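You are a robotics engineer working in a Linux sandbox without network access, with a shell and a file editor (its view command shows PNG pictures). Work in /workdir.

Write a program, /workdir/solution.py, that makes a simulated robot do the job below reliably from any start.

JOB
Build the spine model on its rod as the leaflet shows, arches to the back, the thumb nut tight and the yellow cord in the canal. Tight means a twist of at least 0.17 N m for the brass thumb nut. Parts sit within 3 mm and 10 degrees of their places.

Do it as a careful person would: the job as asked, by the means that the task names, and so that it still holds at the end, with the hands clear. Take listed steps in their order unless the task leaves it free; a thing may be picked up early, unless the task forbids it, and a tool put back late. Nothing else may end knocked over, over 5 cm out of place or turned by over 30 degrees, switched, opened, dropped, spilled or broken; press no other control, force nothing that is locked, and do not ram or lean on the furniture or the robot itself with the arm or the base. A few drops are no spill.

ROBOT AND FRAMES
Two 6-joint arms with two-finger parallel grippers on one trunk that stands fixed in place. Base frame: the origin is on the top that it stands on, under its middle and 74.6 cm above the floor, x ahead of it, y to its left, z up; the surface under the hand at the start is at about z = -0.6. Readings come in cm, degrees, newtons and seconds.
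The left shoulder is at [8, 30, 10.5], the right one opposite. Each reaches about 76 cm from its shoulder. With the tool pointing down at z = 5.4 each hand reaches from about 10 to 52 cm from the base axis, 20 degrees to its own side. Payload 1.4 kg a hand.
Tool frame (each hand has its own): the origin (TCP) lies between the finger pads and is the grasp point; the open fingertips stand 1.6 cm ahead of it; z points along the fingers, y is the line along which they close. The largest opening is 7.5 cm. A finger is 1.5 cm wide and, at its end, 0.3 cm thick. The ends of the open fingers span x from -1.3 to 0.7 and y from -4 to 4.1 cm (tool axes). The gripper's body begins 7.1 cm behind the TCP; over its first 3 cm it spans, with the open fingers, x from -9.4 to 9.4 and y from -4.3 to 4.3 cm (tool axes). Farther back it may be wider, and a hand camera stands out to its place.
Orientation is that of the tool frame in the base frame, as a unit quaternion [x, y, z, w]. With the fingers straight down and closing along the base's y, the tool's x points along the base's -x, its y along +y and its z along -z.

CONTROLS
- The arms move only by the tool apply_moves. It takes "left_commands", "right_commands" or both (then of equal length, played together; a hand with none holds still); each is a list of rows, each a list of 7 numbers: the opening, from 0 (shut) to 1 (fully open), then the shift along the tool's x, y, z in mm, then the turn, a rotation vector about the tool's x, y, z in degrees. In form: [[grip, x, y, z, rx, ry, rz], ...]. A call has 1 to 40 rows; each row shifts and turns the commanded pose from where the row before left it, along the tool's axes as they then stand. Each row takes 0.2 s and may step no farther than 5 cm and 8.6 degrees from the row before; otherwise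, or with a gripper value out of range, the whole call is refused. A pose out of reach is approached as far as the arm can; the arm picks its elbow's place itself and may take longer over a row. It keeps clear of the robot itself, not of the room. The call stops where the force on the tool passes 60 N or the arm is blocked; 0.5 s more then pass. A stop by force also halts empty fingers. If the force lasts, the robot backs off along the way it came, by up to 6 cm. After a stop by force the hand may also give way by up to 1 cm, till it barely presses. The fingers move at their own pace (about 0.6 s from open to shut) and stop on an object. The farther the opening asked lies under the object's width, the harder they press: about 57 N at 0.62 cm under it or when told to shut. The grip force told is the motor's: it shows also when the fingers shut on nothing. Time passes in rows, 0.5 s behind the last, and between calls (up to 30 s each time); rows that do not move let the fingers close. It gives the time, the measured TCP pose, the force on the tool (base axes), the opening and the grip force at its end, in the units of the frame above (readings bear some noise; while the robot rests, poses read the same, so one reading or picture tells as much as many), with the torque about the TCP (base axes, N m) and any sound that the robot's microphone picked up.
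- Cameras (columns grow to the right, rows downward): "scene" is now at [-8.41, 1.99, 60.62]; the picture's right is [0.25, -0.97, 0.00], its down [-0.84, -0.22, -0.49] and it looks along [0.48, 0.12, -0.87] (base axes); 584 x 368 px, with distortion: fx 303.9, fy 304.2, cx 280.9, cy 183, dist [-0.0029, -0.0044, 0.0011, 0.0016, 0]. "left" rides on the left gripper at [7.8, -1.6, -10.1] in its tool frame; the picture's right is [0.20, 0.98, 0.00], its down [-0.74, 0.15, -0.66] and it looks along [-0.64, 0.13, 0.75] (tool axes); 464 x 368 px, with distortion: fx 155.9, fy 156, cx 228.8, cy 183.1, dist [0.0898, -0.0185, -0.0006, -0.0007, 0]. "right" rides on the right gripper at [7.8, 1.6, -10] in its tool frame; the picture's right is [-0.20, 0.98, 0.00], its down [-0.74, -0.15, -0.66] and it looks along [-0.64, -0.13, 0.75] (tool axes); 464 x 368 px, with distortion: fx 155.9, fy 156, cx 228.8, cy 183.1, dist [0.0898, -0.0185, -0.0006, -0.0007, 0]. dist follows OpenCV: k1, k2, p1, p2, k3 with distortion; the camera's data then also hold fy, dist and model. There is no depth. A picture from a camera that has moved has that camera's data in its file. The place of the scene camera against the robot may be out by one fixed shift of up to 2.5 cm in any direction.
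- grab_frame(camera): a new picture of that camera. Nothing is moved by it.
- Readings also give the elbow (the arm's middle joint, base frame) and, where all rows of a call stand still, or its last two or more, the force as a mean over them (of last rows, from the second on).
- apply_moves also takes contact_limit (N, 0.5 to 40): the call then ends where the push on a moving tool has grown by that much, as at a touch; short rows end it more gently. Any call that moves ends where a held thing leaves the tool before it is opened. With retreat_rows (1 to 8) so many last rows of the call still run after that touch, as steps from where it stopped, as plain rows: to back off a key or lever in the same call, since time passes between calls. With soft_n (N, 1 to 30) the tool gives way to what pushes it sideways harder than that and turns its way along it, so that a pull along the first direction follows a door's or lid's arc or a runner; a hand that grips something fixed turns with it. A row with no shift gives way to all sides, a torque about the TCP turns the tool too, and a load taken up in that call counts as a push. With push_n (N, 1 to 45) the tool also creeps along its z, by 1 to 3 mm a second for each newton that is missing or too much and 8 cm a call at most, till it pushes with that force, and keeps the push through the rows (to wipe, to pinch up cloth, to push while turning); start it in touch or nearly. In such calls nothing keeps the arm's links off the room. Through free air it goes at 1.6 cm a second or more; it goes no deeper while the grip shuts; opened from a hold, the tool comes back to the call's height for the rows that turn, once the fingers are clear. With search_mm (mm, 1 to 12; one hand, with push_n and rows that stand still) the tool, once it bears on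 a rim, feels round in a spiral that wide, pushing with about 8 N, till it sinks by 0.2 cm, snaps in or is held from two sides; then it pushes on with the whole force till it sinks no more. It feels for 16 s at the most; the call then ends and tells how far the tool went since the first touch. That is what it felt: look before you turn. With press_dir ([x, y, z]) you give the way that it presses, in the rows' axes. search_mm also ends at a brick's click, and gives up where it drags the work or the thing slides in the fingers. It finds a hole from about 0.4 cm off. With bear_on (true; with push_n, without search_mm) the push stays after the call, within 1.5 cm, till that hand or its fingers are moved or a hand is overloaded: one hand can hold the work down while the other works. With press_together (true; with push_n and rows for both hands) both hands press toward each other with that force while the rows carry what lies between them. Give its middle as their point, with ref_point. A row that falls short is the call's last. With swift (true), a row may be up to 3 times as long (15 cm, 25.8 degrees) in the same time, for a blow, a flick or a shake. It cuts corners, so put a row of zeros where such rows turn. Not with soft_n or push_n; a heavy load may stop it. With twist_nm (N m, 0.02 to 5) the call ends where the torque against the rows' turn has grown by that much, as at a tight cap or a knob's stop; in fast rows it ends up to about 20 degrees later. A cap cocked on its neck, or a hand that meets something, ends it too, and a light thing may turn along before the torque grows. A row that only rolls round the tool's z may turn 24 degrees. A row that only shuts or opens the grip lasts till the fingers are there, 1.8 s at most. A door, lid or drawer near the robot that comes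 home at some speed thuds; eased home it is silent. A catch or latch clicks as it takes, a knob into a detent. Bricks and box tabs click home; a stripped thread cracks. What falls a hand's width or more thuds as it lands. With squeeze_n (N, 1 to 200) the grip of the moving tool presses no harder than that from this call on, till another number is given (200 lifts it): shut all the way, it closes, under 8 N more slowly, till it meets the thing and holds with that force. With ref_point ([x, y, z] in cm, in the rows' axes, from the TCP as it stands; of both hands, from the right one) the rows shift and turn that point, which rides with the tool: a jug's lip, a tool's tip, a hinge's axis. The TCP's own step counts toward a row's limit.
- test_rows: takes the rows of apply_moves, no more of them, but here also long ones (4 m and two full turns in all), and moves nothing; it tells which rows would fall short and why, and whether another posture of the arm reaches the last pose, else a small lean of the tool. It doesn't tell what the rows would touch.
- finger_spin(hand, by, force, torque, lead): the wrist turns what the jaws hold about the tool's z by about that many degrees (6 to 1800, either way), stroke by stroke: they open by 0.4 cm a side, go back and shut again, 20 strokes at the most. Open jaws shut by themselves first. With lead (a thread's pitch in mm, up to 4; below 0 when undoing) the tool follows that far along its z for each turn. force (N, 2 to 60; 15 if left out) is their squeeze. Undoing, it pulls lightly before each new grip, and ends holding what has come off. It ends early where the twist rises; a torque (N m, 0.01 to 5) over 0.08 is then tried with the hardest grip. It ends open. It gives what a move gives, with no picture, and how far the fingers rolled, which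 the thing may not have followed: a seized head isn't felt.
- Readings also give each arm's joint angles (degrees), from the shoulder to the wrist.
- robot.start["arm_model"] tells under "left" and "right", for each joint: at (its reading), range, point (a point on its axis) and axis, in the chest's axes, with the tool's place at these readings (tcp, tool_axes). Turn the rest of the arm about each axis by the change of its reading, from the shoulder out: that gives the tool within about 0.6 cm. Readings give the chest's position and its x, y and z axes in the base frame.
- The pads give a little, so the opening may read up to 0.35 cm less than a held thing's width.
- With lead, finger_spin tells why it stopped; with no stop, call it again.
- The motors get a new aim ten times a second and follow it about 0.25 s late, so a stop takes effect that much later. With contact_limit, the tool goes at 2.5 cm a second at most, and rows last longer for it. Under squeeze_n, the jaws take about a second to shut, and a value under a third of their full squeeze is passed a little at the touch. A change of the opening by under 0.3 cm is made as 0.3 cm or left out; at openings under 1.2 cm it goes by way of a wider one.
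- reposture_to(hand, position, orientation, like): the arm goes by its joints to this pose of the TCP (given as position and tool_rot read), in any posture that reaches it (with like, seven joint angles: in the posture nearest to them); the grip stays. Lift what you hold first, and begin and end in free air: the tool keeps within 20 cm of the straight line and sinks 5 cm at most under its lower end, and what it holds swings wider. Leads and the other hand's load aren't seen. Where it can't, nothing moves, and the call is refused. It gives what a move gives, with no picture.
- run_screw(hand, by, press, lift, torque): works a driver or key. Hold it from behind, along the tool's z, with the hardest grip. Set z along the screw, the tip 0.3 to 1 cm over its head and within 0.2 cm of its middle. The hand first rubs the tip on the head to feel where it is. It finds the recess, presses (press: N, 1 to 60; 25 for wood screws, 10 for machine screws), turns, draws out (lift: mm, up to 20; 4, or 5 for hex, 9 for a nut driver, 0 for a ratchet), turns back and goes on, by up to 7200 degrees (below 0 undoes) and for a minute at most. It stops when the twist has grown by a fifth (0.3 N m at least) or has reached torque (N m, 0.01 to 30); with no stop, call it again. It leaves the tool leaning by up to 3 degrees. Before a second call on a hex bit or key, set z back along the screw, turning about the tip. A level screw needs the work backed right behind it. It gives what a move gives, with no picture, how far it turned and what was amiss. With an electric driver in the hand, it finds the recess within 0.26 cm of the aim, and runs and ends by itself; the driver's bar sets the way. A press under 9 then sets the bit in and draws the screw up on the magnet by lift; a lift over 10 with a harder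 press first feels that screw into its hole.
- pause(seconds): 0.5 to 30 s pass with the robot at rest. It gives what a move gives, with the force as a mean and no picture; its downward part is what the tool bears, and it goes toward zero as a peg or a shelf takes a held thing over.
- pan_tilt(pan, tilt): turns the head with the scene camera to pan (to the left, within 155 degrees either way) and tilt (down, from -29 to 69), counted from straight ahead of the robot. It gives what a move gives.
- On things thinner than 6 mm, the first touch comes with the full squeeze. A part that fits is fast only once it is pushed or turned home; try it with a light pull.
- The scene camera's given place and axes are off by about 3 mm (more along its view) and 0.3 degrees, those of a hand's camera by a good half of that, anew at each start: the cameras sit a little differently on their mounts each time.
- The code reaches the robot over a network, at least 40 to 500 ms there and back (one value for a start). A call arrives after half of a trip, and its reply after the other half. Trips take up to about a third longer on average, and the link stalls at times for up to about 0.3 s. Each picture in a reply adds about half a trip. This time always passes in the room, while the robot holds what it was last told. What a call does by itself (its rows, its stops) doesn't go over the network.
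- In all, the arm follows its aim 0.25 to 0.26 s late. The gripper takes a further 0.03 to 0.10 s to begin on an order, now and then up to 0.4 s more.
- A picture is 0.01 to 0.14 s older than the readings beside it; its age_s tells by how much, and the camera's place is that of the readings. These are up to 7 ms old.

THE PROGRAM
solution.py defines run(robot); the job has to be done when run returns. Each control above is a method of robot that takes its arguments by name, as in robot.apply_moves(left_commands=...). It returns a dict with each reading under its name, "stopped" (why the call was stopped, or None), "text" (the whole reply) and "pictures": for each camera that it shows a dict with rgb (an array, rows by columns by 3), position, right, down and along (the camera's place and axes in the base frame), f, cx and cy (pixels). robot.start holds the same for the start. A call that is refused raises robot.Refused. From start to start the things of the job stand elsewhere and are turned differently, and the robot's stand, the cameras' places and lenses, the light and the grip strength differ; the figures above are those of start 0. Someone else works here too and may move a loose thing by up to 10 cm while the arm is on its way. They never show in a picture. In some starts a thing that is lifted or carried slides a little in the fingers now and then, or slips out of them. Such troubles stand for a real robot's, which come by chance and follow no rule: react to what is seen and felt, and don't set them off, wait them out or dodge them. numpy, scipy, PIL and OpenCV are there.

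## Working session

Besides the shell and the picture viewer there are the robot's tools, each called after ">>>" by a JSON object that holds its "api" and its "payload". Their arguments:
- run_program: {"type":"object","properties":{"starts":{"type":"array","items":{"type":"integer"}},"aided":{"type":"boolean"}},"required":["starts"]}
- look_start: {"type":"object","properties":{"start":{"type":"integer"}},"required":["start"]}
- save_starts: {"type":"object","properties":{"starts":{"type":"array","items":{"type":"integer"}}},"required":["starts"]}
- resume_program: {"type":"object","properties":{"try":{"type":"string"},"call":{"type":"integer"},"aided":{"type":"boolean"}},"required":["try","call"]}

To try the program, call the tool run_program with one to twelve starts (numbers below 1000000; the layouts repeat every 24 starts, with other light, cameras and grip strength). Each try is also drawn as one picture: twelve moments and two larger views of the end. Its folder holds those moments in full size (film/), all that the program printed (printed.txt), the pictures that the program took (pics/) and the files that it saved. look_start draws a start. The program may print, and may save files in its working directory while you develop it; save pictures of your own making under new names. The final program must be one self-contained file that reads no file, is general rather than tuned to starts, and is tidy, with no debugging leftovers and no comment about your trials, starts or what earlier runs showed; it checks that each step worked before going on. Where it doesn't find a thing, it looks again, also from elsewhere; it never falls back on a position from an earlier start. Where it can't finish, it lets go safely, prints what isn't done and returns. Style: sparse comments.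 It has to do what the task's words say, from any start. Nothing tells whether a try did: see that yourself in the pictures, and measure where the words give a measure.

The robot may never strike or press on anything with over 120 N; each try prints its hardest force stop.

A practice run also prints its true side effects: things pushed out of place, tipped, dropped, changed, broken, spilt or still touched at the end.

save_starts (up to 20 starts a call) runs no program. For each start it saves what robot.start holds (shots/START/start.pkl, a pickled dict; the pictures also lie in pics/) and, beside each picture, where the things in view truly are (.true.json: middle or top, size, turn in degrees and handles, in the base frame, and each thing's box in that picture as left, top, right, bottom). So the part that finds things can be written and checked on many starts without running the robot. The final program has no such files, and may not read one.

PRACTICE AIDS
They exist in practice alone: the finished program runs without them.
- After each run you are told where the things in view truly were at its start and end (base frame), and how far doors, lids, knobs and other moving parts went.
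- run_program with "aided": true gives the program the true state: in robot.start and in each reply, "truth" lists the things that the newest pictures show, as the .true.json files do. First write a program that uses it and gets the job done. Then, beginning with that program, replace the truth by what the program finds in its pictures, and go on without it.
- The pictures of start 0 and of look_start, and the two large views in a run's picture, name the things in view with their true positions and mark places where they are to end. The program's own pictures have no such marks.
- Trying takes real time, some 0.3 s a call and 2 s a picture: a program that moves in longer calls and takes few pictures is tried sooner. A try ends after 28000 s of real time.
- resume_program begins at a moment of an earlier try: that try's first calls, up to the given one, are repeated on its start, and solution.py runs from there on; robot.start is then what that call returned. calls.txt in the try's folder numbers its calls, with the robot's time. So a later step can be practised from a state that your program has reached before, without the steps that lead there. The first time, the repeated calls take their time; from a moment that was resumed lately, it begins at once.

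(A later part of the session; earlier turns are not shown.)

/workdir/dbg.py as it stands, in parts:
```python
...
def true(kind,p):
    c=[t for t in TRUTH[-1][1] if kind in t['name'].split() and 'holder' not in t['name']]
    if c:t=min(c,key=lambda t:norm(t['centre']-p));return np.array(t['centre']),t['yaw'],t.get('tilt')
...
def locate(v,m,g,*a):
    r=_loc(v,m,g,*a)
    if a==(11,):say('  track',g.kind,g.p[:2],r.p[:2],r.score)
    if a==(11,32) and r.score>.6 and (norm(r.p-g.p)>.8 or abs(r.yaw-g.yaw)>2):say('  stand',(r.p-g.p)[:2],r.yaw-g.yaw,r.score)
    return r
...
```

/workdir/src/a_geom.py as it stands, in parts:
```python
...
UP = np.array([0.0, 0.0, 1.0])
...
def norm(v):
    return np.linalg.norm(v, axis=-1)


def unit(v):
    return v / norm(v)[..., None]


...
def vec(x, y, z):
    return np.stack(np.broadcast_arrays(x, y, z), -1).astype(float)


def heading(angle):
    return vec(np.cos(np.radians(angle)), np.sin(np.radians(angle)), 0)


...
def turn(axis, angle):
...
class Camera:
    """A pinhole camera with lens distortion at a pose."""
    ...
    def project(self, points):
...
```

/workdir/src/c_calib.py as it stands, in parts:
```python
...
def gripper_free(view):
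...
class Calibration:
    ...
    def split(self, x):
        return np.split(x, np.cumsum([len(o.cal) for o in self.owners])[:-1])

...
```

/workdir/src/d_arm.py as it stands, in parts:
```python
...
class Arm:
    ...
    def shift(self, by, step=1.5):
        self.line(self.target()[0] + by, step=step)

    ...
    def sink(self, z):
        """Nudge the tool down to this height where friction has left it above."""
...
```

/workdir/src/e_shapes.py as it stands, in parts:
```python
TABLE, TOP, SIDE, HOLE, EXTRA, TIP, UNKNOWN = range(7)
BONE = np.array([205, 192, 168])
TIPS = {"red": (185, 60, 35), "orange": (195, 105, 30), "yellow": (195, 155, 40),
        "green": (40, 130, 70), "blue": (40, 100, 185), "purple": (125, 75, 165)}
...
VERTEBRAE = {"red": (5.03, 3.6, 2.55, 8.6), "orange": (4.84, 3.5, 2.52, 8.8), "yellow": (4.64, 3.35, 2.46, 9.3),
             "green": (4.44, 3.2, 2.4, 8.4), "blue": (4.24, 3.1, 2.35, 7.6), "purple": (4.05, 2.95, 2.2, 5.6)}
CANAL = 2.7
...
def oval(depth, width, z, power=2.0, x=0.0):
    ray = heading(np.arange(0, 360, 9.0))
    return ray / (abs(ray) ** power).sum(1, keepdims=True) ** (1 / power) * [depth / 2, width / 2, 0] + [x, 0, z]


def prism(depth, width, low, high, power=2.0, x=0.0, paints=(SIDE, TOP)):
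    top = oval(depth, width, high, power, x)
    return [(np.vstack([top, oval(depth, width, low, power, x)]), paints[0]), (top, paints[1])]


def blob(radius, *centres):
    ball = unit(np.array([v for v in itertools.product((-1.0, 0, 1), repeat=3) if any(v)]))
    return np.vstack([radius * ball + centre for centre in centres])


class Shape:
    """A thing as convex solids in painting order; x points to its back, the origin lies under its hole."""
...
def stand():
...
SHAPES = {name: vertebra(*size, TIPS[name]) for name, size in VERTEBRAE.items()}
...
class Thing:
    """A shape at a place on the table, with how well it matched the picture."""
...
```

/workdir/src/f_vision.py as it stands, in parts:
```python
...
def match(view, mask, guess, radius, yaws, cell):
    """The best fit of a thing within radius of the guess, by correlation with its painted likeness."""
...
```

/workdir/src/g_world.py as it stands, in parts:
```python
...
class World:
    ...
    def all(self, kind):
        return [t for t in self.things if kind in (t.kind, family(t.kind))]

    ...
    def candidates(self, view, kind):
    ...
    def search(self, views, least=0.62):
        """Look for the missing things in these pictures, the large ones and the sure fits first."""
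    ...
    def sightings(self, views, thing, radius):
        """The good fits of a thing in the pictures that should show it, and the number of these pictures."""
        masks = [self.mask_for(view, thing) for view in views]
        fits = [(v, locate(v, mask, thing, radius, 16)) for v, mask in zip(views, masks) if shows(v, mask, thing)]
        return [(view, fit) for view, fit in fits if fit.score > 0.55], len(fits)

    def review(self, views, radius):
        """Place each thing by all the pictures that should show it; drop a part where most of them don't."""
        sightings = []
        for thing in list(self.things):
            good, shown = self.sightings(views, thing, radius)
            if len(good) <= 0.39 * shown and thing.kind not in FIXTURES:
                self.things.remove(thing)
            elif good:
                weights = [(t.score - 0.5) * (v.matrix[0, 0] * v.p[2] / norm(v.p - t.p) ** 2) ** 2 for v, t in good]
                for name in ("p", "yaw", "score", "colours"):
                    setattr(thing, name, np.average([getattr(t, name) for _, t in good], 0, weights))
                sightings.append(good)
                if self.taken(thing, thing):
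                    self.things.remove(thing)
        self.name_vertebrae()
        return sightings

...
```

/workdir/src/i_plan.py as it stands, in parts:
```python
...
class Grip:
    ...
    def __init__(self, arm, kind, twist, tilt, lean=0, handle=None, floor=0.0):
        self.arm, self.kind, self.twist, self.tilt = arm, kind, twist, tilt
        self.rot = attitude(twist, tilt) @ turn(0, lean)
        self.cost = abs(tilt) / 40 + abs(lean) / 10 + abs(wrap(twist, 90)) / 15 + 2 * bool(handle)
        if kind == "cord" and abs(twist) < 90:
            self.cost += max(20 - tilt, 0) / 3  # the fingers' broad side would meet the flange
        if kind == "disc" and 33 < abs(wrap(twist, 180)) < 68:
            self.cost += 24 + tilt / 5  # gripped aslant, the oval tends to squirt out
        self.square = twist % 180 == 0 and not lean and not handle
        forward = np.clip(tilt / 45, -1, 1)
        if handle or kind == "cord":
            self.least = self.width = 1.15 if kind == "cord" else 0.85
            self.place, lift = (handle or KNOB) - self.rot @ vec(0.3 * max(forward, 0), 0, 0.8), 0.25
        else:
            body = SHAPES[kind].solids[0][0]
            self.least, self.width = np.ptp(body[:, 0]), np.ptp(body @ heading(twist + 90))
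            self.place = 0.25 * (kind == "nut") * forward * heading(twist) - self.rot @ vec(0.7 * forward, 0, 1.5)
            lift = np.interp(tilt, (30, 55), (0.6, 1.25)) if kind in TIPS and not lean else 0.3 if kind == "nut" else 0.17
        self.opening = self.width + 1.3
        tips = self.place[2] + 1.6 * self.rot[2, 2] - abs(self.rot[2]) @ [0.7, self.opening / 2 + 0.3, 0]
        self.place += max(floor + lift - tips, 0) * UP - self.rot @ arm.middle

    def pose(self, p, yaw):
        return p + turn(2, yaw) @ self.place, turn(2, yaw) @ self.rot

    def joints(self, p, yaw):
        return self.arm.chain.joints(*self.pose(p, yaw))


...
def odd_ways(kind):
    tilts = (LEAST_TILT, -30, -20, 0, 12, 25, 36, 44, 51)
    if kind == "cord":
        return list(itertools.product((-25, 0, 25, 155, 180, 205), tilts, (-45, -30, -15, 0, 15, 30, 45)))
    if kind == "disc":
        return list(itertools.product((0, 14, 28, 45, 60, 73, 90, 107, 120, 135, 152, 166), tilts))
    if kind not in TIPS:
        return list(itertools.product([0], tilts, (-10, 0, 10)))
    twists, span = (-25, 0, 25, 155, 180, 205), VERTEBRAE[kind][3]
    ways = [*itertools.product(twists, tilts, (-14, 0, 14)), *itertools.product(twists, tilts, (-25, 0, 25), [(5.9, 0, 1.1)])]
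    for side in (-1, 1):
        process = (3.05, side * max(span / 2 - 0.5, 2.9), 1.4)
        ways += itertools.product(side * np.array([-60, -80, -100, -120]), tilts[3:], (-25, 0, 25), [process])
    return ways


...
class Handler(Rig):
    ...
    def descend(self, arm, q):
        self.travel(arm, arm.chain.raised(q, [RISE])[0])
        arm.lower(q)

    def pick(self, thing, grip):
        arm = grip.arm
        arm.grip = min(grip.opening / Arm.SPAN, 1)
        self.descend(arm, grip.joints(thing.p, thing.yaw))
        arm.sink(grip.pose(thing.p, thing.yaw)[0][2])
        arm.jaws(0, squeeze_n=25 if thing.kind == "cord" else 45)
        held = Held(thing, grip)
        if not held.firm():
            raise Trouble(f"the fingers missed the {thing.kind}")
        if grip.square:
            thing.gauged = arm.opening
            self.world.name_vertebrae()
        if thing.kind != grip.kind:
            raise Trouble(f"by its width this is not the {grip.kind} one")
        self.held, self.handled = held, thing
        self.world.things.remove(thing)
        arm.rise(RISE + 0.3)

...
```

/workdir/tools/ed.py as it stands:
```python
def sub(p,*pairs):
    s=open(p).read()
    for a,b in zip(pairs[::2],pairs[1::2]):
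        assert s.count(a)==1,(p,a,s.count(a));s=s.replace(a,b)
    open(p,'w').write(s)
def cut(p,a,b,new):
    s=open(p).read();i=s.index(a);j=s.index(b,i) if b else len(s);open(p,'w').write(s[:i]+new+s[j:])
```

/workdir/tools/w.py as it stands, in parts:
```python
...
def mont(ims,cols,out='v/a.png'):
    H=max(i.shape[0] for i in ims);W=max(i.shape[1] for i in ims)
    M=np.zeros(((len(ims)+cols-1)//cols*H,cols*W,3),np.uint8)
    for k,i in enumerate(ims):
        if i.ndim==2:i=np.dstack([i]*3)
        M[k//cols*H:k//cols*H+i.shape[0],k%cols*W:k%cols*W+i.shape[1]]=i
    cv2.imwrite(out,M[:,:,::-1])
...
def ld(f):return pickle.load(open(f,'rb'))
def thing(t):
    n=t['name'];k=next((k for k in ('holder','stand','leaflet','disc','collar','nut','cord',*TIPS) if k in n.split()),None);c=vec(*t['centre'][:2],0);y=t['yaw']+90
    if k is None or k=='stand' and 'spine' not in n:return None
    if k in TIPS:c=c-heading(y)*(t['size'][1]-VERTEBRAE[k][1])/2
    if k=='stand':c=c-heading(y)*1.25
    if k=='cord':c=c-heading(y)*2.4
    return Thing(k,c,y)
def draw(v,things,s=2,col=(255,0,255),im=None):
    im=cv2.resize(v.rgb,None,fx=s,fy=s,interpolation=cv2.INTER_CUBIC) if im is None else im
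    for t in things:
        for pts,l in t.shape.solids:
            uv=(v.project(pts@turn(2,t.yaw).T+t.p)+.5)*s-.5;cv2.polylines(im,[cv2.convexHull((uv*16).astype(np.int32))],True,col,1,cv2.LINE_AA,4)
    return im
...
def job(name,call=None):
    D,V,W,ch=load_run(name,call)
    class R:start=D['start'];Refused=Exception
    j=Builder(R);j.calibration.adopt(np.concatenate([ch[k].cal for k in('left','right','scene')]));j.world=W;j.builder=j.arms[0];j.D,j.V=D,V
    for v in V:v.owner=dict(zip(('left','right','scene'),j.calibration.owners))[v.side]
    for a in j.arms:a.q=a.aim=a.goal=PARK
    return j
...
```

View /workdir/v/a.png

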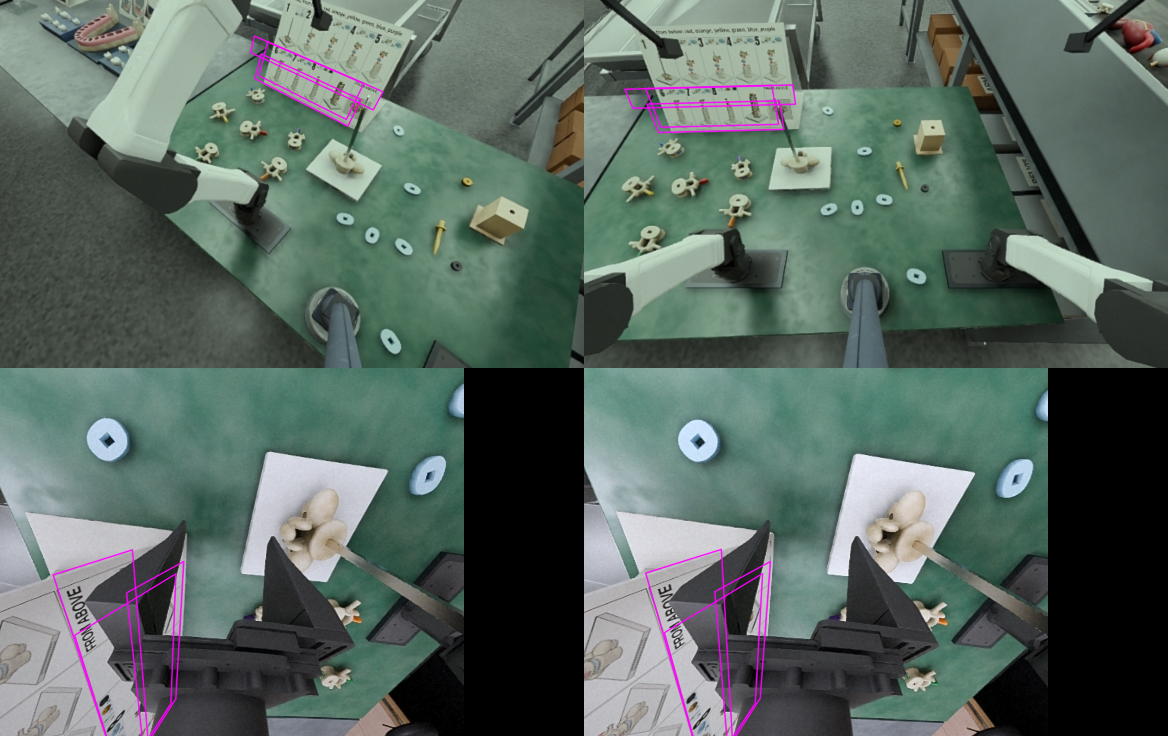

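```bash
cd /workdir && export OMP_NUM_THREADS=1; cat > tools/leaf.py <<'E'
import sys,re;sys.path.insert(0,'tools')
from w import *
LY=ld('v/layouts.pkl')
for d in sorted(glob.glob('runs/06[01]_*')+glob.glob('runs/05[48]_*'))[int(sys.argv[1])::2]:
    r=d[5:];j=job(r);W=j.world;L=W.all('leaflet')[0];T=LY[int(r[9:])%24][2];t=next(t for t in T if t[0]=='leaflet');s=next(t for t in T if t[0]=='stand');true=t[1]-s[1]+j.stand.p
    sv=re.search(r'lea\((.*?)\)(\S+)',open(d+'/printed.txt').readline());V=[v for v in j.V if v.t<=next(float(l.split()[0]) for l in open(d+'/printed.txt') if 'prepared' in l)+1]
    good=W.sightings(V,L,6)[0]
    print(r[9:],'survey',sv and (round(float(sv[1].split(',')[1])-true[1]),sv[2]),'end',(L.p-true)[:2].round(1),'%.2f'%L.score,' '.join('%s%.1f/%.0f'%(v.side[0],(f.p-true)[1],f.score*100) for v,f in good),flush=True)
E
python3 tools/leaf.py 0 > /tmp/a.txt & python3 tools/leaf.py 1 > /tmp/b.txt; wait; cat /tmp/a.txt /tmp/b.txt | cut -c1-150
```

```text
200 survey (0, '0.79') end [0.5 0.1] 0.79 s0.1/81 s0.1/79 l-0.1/75
204 survey (12, '0.75') end [0.4 0.8] 0.77 s0.3/77 s0.2/76 l0.7/88 l-0.2/73
202 survey (3, '0.73') end [0.8 0.3] 0.76 s0.2/80 s0.4/78 l0.3/64 l0.2/84
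214 survey (2, '0.73') end [ 0.8 -0. ] 0.83 s-0.1/83 s-0.1/81 l0.1/86
219 survey (0, '0.76') end [0.7 0.1] 0.81 s0.1/81 s-0.0/79 l0.3/84
221 survey (0, '0.69') end [0.7 0.4] 0.69 s0.3/70 s0.3/70 l0.6/60 l0.3/77
223 survey (0, '0.86') end [0.6 0.3] 0.88 s0.1/88 s0.2/91 r1.5/80 r0.6/66 s0.2/92
227 survey (0, '0.86') end [0.6 0.2] 0.93 s0.1/93 s0.2/94 r0.3/56 s0.2/94
230 survey (0, '0.83') end [0.5 0. ] 0.83 s0.0/81 s0.1/86
244 survey (1, '0.71') end [0.9 0.2] 0.74 s0.3/77 s0.2/74 l0.1/71
250 survey (1, '0.74') end [0.7 0.2] 0.76 s0.1/80 s0.0/77 l0.3/66 l0.3/84
253 survey (6, '0.71') end [8.8 1.2] 0.65 s5.5/65 s8.3/61
262 survey (2, '0.73') end [0.9 0.2] 0.80 s0.1/79 s0.1/78 l0.4/83
274 survey (1, '0.75') end [0.9 0.1] 0.77 s0.1/82 s0.0/80 l0.2/67 l0.0/83
268 survey (10, '0.71') end [ 0.8 -0. ] 0.65 s0.0/75 s-0.0/75 l0.0/71
286 survey (3, '0.74') end [0.9 0.5] 0.81 s0.3/82 s0.3/81 l0.3/79 l0.4/84
291 survey (3, '0.68') end [0.4 5.1] 0.65 s0.2/70 s0.3/69 l0.8/77
295 survey (-1, '0.84') end [0.7 0.2] 0.81 s0.0/82 r1.0/76 s0.0/82
300 survey (1, '0.75') end [0.6 0.5] 0.78 s0.5/80 s0.5/78 l0.4/73
310 survey (2, '0.76') end [0.8 0.1] 0.84 s0.0/84 s-0.0/83 l0.2/88
202 survey (3, '0.73') end [0.7 0.2] 0.76 s0.2/80 s0.3/78 l0.3/66 l0.2/84
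206 survey (1, '0.92') end [0.3 0.3] 0.93 s0.3/92 s0.3/94 s0.3/94
209 survey (1, '0.78') end [ 0.1 -0.3] 0.71 s1.1/71 s-0.6/74 l-1.7/65
215 survey (5, '0.79') end [2.9 3.2] 0.75 s3.4/81 s2.5/67 l-2.2/64
220 survey (9, '0.71') end [0.9 0.3] 0.75 s0.4/77 s0.3/74 l0.2/72
222 survey (3, '0.86') end [0.5 0.8] 0.80 s1.2/84 s0.3/77 l0.6/72
225 survey (1, '0.73') end [-2.8 -0.8] 0.77 s-0.8/78 s-0.7/77 l-1.3/75
229 survey (4, '0.68') end [0.8 0.2] 0.68 s0.3/70 s0.3/70 l0.7/56 l-0.6/71
234 survey (2, '0.84') end [0.7 0.1] 0.90 s-0.0/92 s0.1/95 s0.0/94 l0.4/78 r0.2/84 r0.1/61
247 survey (-1, '0.88') end [0.8 0.1] 0.83 s-0.2/80 s-0.0/87 r1.3/77
252 survey (3, '0.73') end [0.4 0.7] 0.80 s0.5/77 s0.5/74 l0.9/84 l-0.1/67
254 survey (0, '0.87') end [0.4 0.2] 0.90 s0.2/89 s0.3/92
263 survey (5, '0.81') end [2.8 3.4] 0.72 s3.6/83 s3.0/70 l3.6/59 l-2.2/64
278 survey (0, '0.87') end [0.4 0.4] 0.91 s0.3/89 s0.4/92
282 survey (0, '0.89') end [0.8 0. ] 0.89 s-0.0/93 s0.0/94 l-0.0/80 r0.2/80 r0.4/64 s0.0/94
287 survey (5, '0.82') end [2.9 3.2] 0.74 s3.3/84 s2.6/73 l3.3/60 l-2.4/66
292 survey (10, '0.75') end [0.9 0.3] 0.79 s0.3/81 s0.3/79 l0.2/77
298 survey (1, '0.76') end [0.6 0.3] 0.77 s0.3/82 s0.5/78 l-1.0/70 l0.2/85
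302 survey (1, '0.83') end [0.7 0.2] 0.87 s0.1/84 s0.3/89 s0.2/88 s0.2/88
326 survey (0, '0.91') end [0.6 0.1] 0.90 s0.0/88 s0.2/92 s0.1/92
```

```bash
cd /workdir && export OMP_NUM_THREADS=1 && cat > /tmp/t2.py <<'E'
import sys,re;sys.path.insert(0,'tools')
from w import *
ims=[]
for r in('060_start253','061_start287','058_start225'):
    j=job(r);L=j.world.all('leaflet')[0];print(r,L.p,L.yaw,L.score,[(t['centre'],t['yaw']) for T in j.D['truth'] for t in T[1] if 'leaf' in t['name']][:1],j.stand.p,[(t['centre'],t['yaw']) for T in j.D['truth'] for t in T[1] if 'spine st' in t['name']][:1])
    for k in(0,2):print([(t.p[:2],round(t.yaw),round(float(t.score),2)) for t in j.world.candidates(j.V[k],'leaflet')])
    print([(v.side,t.p[:2],round(t.yaw),round(float(t.score),2)) for v,t in j.world.sightings(j.V[:23],L,12)[0]])
    ims+=[draw(j.V[k],[L],1) for k in(0,2)]
mont(ims,2)
E
python3 /tmp/t2.py
```

```text
060_start253 [73.83 37.15  0.  ] -8.849541366552128 0.6485298694372696 [([64.5, 35.8, 13.2], -98.0)] [34.71 15.31  0.  ] [([35.4, 15.0, 13.6], -99.0)]
[(array([65.77, 36.07]), -7, 0.66), (array([65.74, 36.15]), -7, 0.73), (array([ 7.43, 42.55]), -8, 0.58)]
[(array([65.8 , 35.92]), -7, 0.64), (array([65.78, 36.09]), -7, 0.72), (array([ 7.54, 42.94]), -8, 0.62), (array([ 7.55, 43.02]), -9, 0.62)]
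[('scene', array([65.73, 36.11]), -8, 0.71), ('scene', array([65.83, 36.1 ]), -7, 0.7)]
061_start287 [66.48 40.41  0.  ] -6.98732867367769 0.7377880899316036 [([64.8, 39.6, 12.8], -97.0)] [34.89 14.8   0.  ] [([35.3, 14.3, 13.2], -97.0)]
[(array([66.34, 40.4 ]), -7, 0.73), (array([ 7.63, 45.41]), -8, 0.46), (array([66.45, 40.59]), -7, 0.82)]
[(array([66.36, 40.04]), -6, 0.69), (array([ 5.  , 20.81]), -5, 0.47), (array([66.27, 39.82]), -7, 0.71)]
[('scene', array([66.37, 40.55]), -7, 0.84), ('scene', array([66.32, 39.87]), -7, 0.73), ('left', array([66.62, 40.52]), -7, 0.6), ('left', array([66.14, 34.86]), -7, 0.66)]
058_start225 [66.34 28.94  0.  ] -13.255842551735745 0.7680220771660151 [([65.5, 29.1, 12.4], -104.0)] [35.52 10.27  0.  ] [([36.7, 10.1, 12.7], -102.0)]
[(array([66.3 , 28.91]), -13, 0.77), (array([ 6.04, 20.13]), -12, 0.49), (array([67.18, 32.79]), -14, 0.69)]
[(array([66.22, 28.87]), -14, 0.76), (array([ 6.59, 23.02]), -12, 0.46), (array([67.76, 35.06]), -15, 0.7)]
[('scene', array([66.21, 28.87]), -13, 0.78), ('scene', array([66.3 , 28.99]), -14, 0.77), ('left', array([66.48, 28.45]), -12, 0.75)]
```

View /workdir/v/a.png

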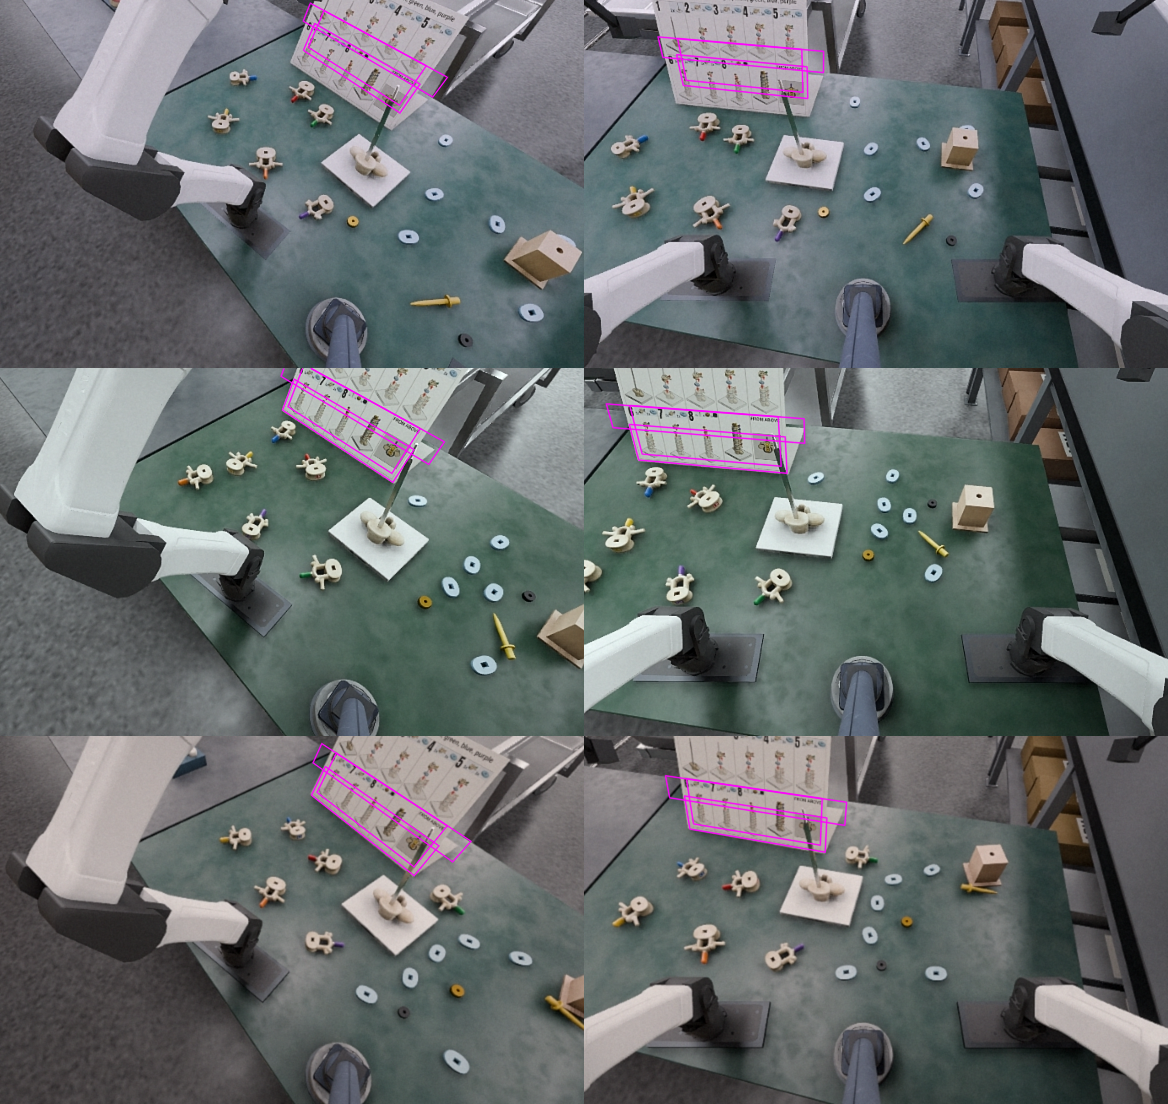

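```bash
cd /workdir && export OMP_NUM_THREADS=1 && grep -n -A12 'def mark' src/c_calib.py; cat > /tmp/t2.py <<'E'
import sys,re;sys.path.insert(0,'tools')
from w import *
j=job('061_start268');ims=[]
for k,p,y in((59,(12.02,70.52),80.6),(73,(18.31,69.57),85.2)):
    v=j.V[k];f=locate(v,gripper_free(v),Thing('yellow',vec(*p,0),y),1.5,16);print(k,f.score,unit(v.p-f.p))
t0=Thing('yellow',vec(12.02,70.52,0),80.6);t1=Thing('yellow',vec(18.31,69.57,0),85.2)
for k in range(57,74):
    v=j.V[k];t=t0 if k<60 else t1;uv=v.project(t.p+2*heading(t.yaw)+UP);d=norm(v.p-t.p)
    if 10<uv[0]<450 and 10<uv[1]<360 and d<40:
        s=d/3.3;im=cv2.getRectSubPix(cv2.resize(v.rgb,None,fx=s,fy=s,interpolation=cv2.INTER_CUBIC),(520,520),tuple(map(float,s*uv)));cv2.putText(im,'%d el%.2f'%(k,unit(v.p-t.p)[2]),(3,15),0,.5,(255,255,0));ims.append(im)
mont(ims[:6],3)
E
python3 /tmp/t2.py
```

```text
104:    def mark(self, sightings):
105-        """Take the tops of well seen parts, whose heights are known, as landmarks."""
106-        rows = []
107-        for name, seen in enumerate(sightings):
108-            for view, thing in seen:
109-                ray = thing.p + thing.shape.height * UP - view.p
110-                if thing.score > 0.65 and thing.kind in (*TIPS, "disc", "collar", "nut"):
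111-                    rows.append([self.views.index(view), name, thing.shape.height, norm(ray), *unit(ray @ view.rot)])
112-        self.marks = np.reshape(rows, (-1, 7))
113-
114-    def misfit(self, x):
115-        p, rot = np.zeros((len(self.views), 3)), np.zeros((len(self.views), 3, 3))
116-        for owner, cal in zip(self.owners, self.split(x)):
59 0.8367486000061035 [-0.  0.  1.]
73 0.8341515064239502 [-0.03 -0.01  1.  ]
```

View /workdir/v/a.png

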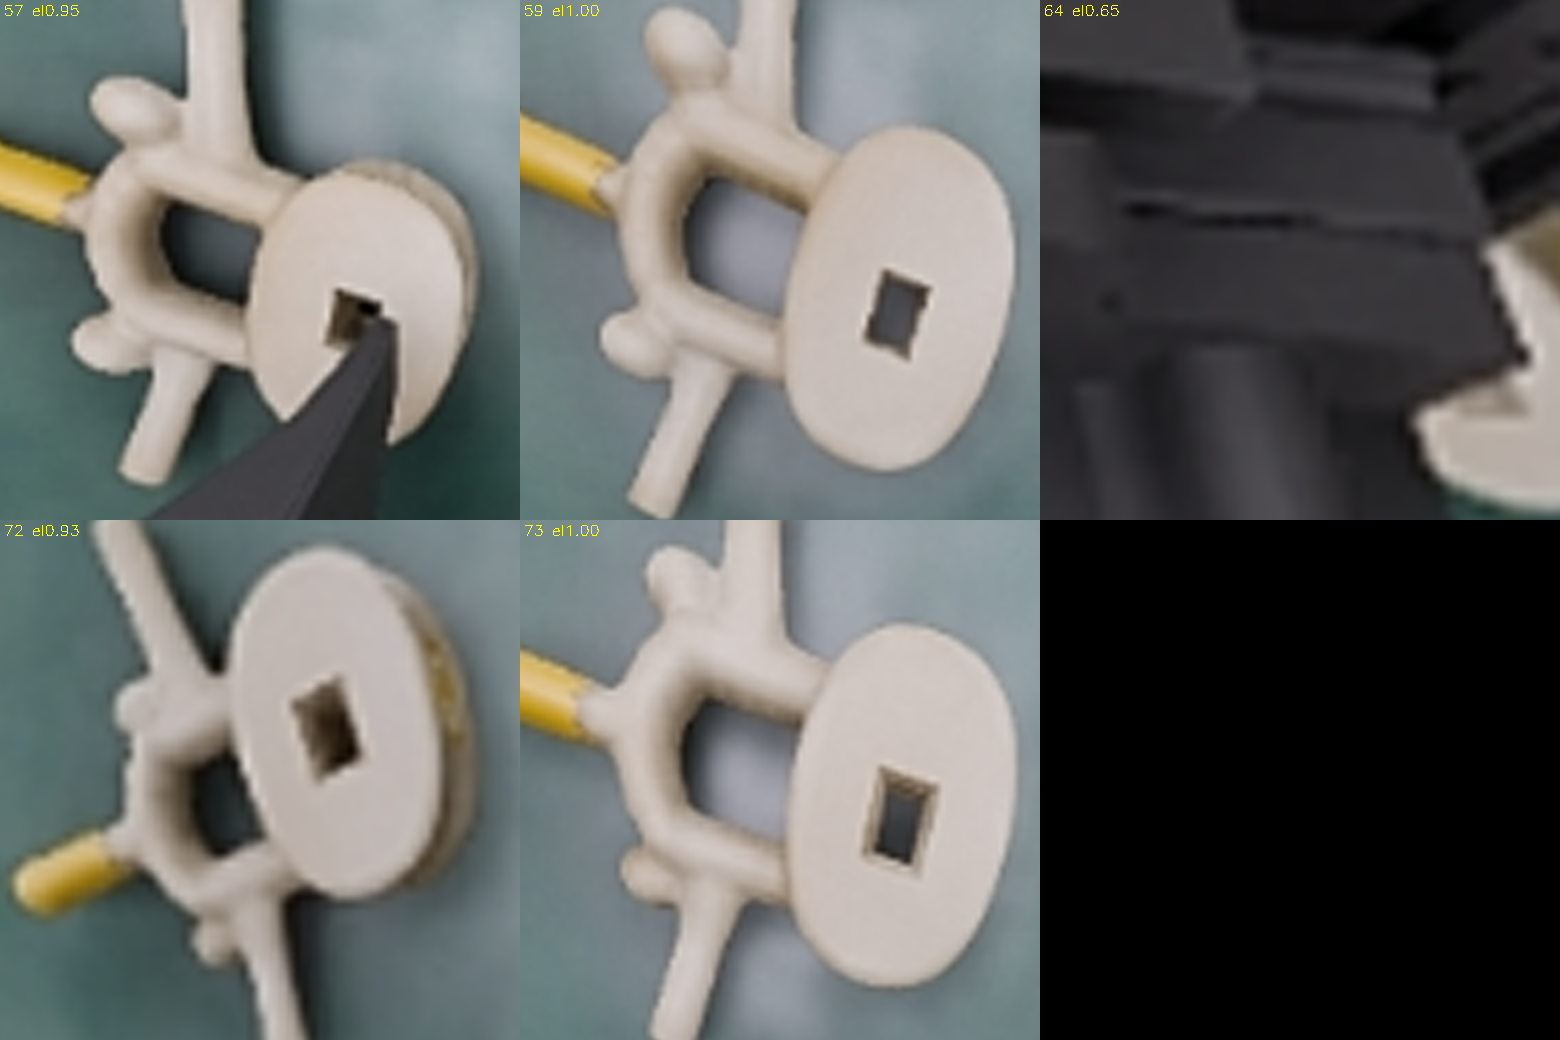

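```bash
cd /workdir && export OMP_NUM_THREADS=1 && python3 - <<'E'
import sys;sys.path.insert(0,'tools')
from ed import *
sub('src/g_world.py','''            good, shown = self.sightings(views, thing, radius)
            if len(good) <= 0.39''','''            good, shown = self.sightings(views, thing, radius * (4 if thing.kind == "leaflet" else 1))
            if len(good) <= 0.39''')
sub('src/i_plan.py','''        forward = np.clip(tilt / 45, -1, 1)
''','''        self.run_in = 1.3 * bool(handle and handle[1]) * heading(twist)  # a side process is entered from its end
        forward = np.clip(tilt / 45, -1, 1)
''','process = (3.05, side * max(span / 2 - 0.5, 2.9), 1.4)','process = (3.05, side * max(span / 2 - 0.5, 3.4), 1.4)',
'''        self.descend(arm, grip.joints(thing.p, thing.yaw))
        arm.sink(grip.pose(thing.p, thing.yaw)[0][2])
''','''        run_in = turn(2, thing.yaw) @ grip.run_in
        self.descend(arm, grip.joints(thing.p - run_in, thing.yaw))
        arm.sink(grip.pose(thing.p, thing.yaw)[0][2])
        if run_in.any():
            arm.shift(run_in, step=0.4)
''')
E
for s in 287 310 326; do grep -v -E 'hover|probe' runs/061_start$s/printed.txt | grep -B3 -A5 'missed the disc' | cut -c1-130; echo; done; grep -B8 -A3 'cord sticks' runs/061_start287/printed.txt | cut -c1-150; cat tools/miss.py
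```

```text
290   stand [-0.4 -1.4] 1.4 0.65
301  look 36 disc True [42.99 -4.76] [-0.04 -0.08] -77.56 0.88 (array([42.1, -5.1, -0.1]), 12.0, 0)
306   Z 0 0.07 45.5
Trouble: the fingers missed the disc
315 == mount disc call 144
315   track disc [42.99 -4.76] [41.92  1.16] 0.88
322  look 38 disc True [42.03  1.1 ] [ 0.11 -0.06] -82.74 0.88 (array([41.1,  0.7, -0.1]), 9.0, 0)
327   Z 0 0.01 48.24
330  pick disc right 0 25 open 4.35 off [ 0.08 -0.   -0.2 ]

119 == mount disc call 51
138  look 24 disc True [29.64 -7.31] [-0.02 -0.06] -18.72 0.91 (array([29.4, -7.1,  0.2]), 71.0, 0)
146   Z 1 0.07 44.46
Trouble: the fingers missed the disc
156 == mount disc call 64
156   track disc [29.64 -7.31] [21.38 -7.95] 0.89
163  look 26 disc True [21.34 -8.  ] [-0.04 -0.05] -19.22 0.91 (array([21.1, -7.8,  0.2]), 71.0, 0)
169   Z 0 -0.13 41.47
172  pick disc left 0 50 open 4.33 off [-0.09 -0.   -0.13]

369 == mount disc call 193
377  look 48 disc True [ 45.39 -36.02] [-1.   -1.95] 55.19 0.88 (array([ 45. , -37.2,  -0.3]), 145.0, 0)
384   Z 2 0.57 40.67
Trouble: the fingers missed the disc
392 == mount disc call 207
402  look 51 disc False [ 43.41 -40.8 ] [-1.99 -4.78] 230.7 0.57 (array([ 43.3, -40.9,  -0.3]), 154.0, 0)
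410  look 53 disc True [ 38.72 -34.9 ] [0.05 0.08] -15.73 0.82 (array([ 38.7, -34.9,  -0.3]), -105.0, 0)
418   Z 0 0.04 33.59
421  pick disc right 0 50 open 4.33 off [-0.02 -0.    0.  ]

1318  look 108 cord True [ 29.68 -16.63] [-0.07 -0.1 ] 35.3 0.86 (array([ 30.8, -15.6,   0.3]), -56.0, 82)
1324   Z 0 -0.16 26.7
1327  pick cord right 0 25 open 1.09 off [-0.23  0.   -0.09]
1335  put [20.5  0. ] 90.0
1345  look 110 cord True [20.67 -0.02] [ 0.09 -0.05] 90.67 0.86 (array([19.7,  2.1,  0.3]), -1.0, 82)
1350   Z 0 -0.07 35.94
1353  pick cord left 180 -8 open 1.09 off [-0.02 -0.   -0.3 ]
1359   hover 1 at [ 2.64 -0.02 32.69] err [-0.04  0.03 -0.24] bias [ 0.1  -0.03  0.08]
Trouble: the cord sticks in the canal
1373  put [20.5  0. ] 120.0
1377 == lay_cord call 755
1391 rod [34.89 14.8   0.  ] [0. 0. 0.]
import glob,os,sys,re
for r in sys.argv[1:]:
    d=sorted(glob.glob('/workdir/runs/*'+r))[-1]
    C=[l.split() for l in open(d+'/calls.txt')];g=[c for c in C if 'grab' in c[3]]
    P=sorted(glob.glob(d+'/pics/*.png'),key=lambda f:int(os.path.basename(f).split('_')[0]));P=dict(zip([c[0] for c in g],P[len(P)-len(g):]))
    s=''.join('S' if 'scene' in P.get(c[0],'') else 'H' if c[0] in P else 'y' if 'repos' in c[3] else 'm' for c in C)
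    for m in re.finditer('H(m{4,6})ym{1,3}S(y?m+H)',s):
        print(r,C[m.start()][:2],len(m[1]),*[os.path.basename(P[C[i][0]]) for i in range(m.start(),m.end()) if C[i][0] in P])
```

```bash
cd /workdir && export OMP_NUM_THREADS=1 && grep -c run_in src/i_plan.py && cat > tools/flipfit.py <<'E'
import sys;sys.path.insert(0,'tools')
import w;from w import *
def vert(k,knob=(.4,.9),pz=.55,tz=0,az=0):
    width,depth,height,span=VERTEBRAE[k];tip=TIPS[k];z=height/2
    half = [(0.42, 0.6, [(1.2, 1.25, 0.9+az), (3.4, 1.2, 0.8+az)]), (0.36, 0.9, [(3.5, 1.1, 0.7+az), (4.15, 0, 0.7+az)]),
            (0.45, 0.1, [(3.9, 1.95, knob[0]), (3.9, 1.95, knob[1])]), (0.38, 0.1, [(2.7, 1.5, pz), (3.1, span / 2 - 0.45, pz)])]
    arch = [(blob(r, *np.multiply(ridge, [1, y, 1]) + z * UP), drop) for r, drop, ridge in half for y in (-1, 1)]
    side, top = prism(depth, width, 0, height, 2.4);t=z+tz
    solids = [side, (oval(2, 2, 0.4, x=CANAL), SIDE), *[(np.vstack([p, p - drop * UP]), SIDE) for p, drop in arch],
              (blob(0.42, (4.7, 0, t - 0.2), (4.7, 0, t + 0.3), (6.7, 0, t - 0.2), (6.7, 0, t+.1)), TIP),
              *[(p, EXTRA) for p, _ in arch], top, (oval(0.72, 1.02, height, 20), HOLE)]
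    return Shape(solids, [BONE, BONE * 0.45, BONE * 0.25, BONE * 0.92, tip], SHAPES[k].blocks, width, height)
def sc(c,m,f,**kw):
    SHAPES['x']=vert(f.kind,**kw);return match(c,m,Thing('x',f.p,f.yaw,0,f.colours),.5,[f.yaw],.08).score
if __name__=='__main__':
    j=job('061_start268')
    for k,p,y in((57,(12.02,70.52),80.6),(59,(12.02,70.52),80.6),(72,(18.31,69.57),85.2),(73,(18.31,69.57),85.2)):
        v=j.V[k];m=gripper_free(v);f=locate(v,m,Thing('yellow',vec(*p,0),y),1.5,16);s=sc(v,m,f)
        print(k,'%.3f'%s,'knob',*['%.0f'%(1000*(sc(v,m,f,knob=(z-.25,z+.25))-s)) for z in(-1,-.6,-.2,.2,.6,1)],'pz',*['%.0f'%(1000*(sc(v,m,f,pz=z)-s)) for z in(-.6,-.3,0,.3,.6,.9)],'tz',*['%.0f'%(1000*(sc(v,m,f,tz=z)-s)) for z in(-.3,.3,.6,.9)],'az',*['%.0f'%(1000*(sc(v,m,f,az=z)-s)) for z in(-.6,-.3,.3)])
    R=[]
    for b in ld('v/bones.pkl'):
        c=Camera.__new__(Camera);c.__dict__=b[2];f=locate(c,b[3],Thing(b[4],b[5],b[7]),1.5,8)
        if f.score>.65:R.append((b[-1],1000*(sc(c,b[3],f,knob=(-.4,-.9))-sc(c,b[3],f))))
    R=np.array(R)
    for a,b in((0,.8),(.8,.92),(.92,.98),(.98,1.1)):x=R[(R[:,0]>a)&(R[:,0]<=b),1];print(a,len(x),np.percentile(x,[0,10,50,90,100]))
E
python3 tools/flipfit.py
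```

```text
5
57 0.809 knob -44 -36 -24 -9 -0 -8 pz -90 -54 -25 -8 -1 -15 tz -9 -6 -20 -40 az -33 -10 -11
59 0.842 knob -12 -7 -3 0 0 -4 pz -29 -20 -9 -2 0 -3 tz -2 -1 -6 -11 az -20 -8 3
72 0.835 knob 6 12 15 11 1 -11 pz -76 -36 -5 3 -3 -31 tz -8 7 12 12 az -33 -13 0
73 0.835 knob 7 10 9 5 1 -5 pz -19 -13 -4 1 -1 -7 tz -6 5 9 7 az -22 -9 4
0 9 [-74.75 -72.53 -60.27 -49.39 -42.49]
0.8 21 [-48.36 -45.65 -40.31 -33.02 -23.05]
0.92 100 [-35.48 -27.31 -21.78  -6.57  -3.4 ]
0.98 152 [-29.91 -13.37  -8.96  -5.01   1.27]
```

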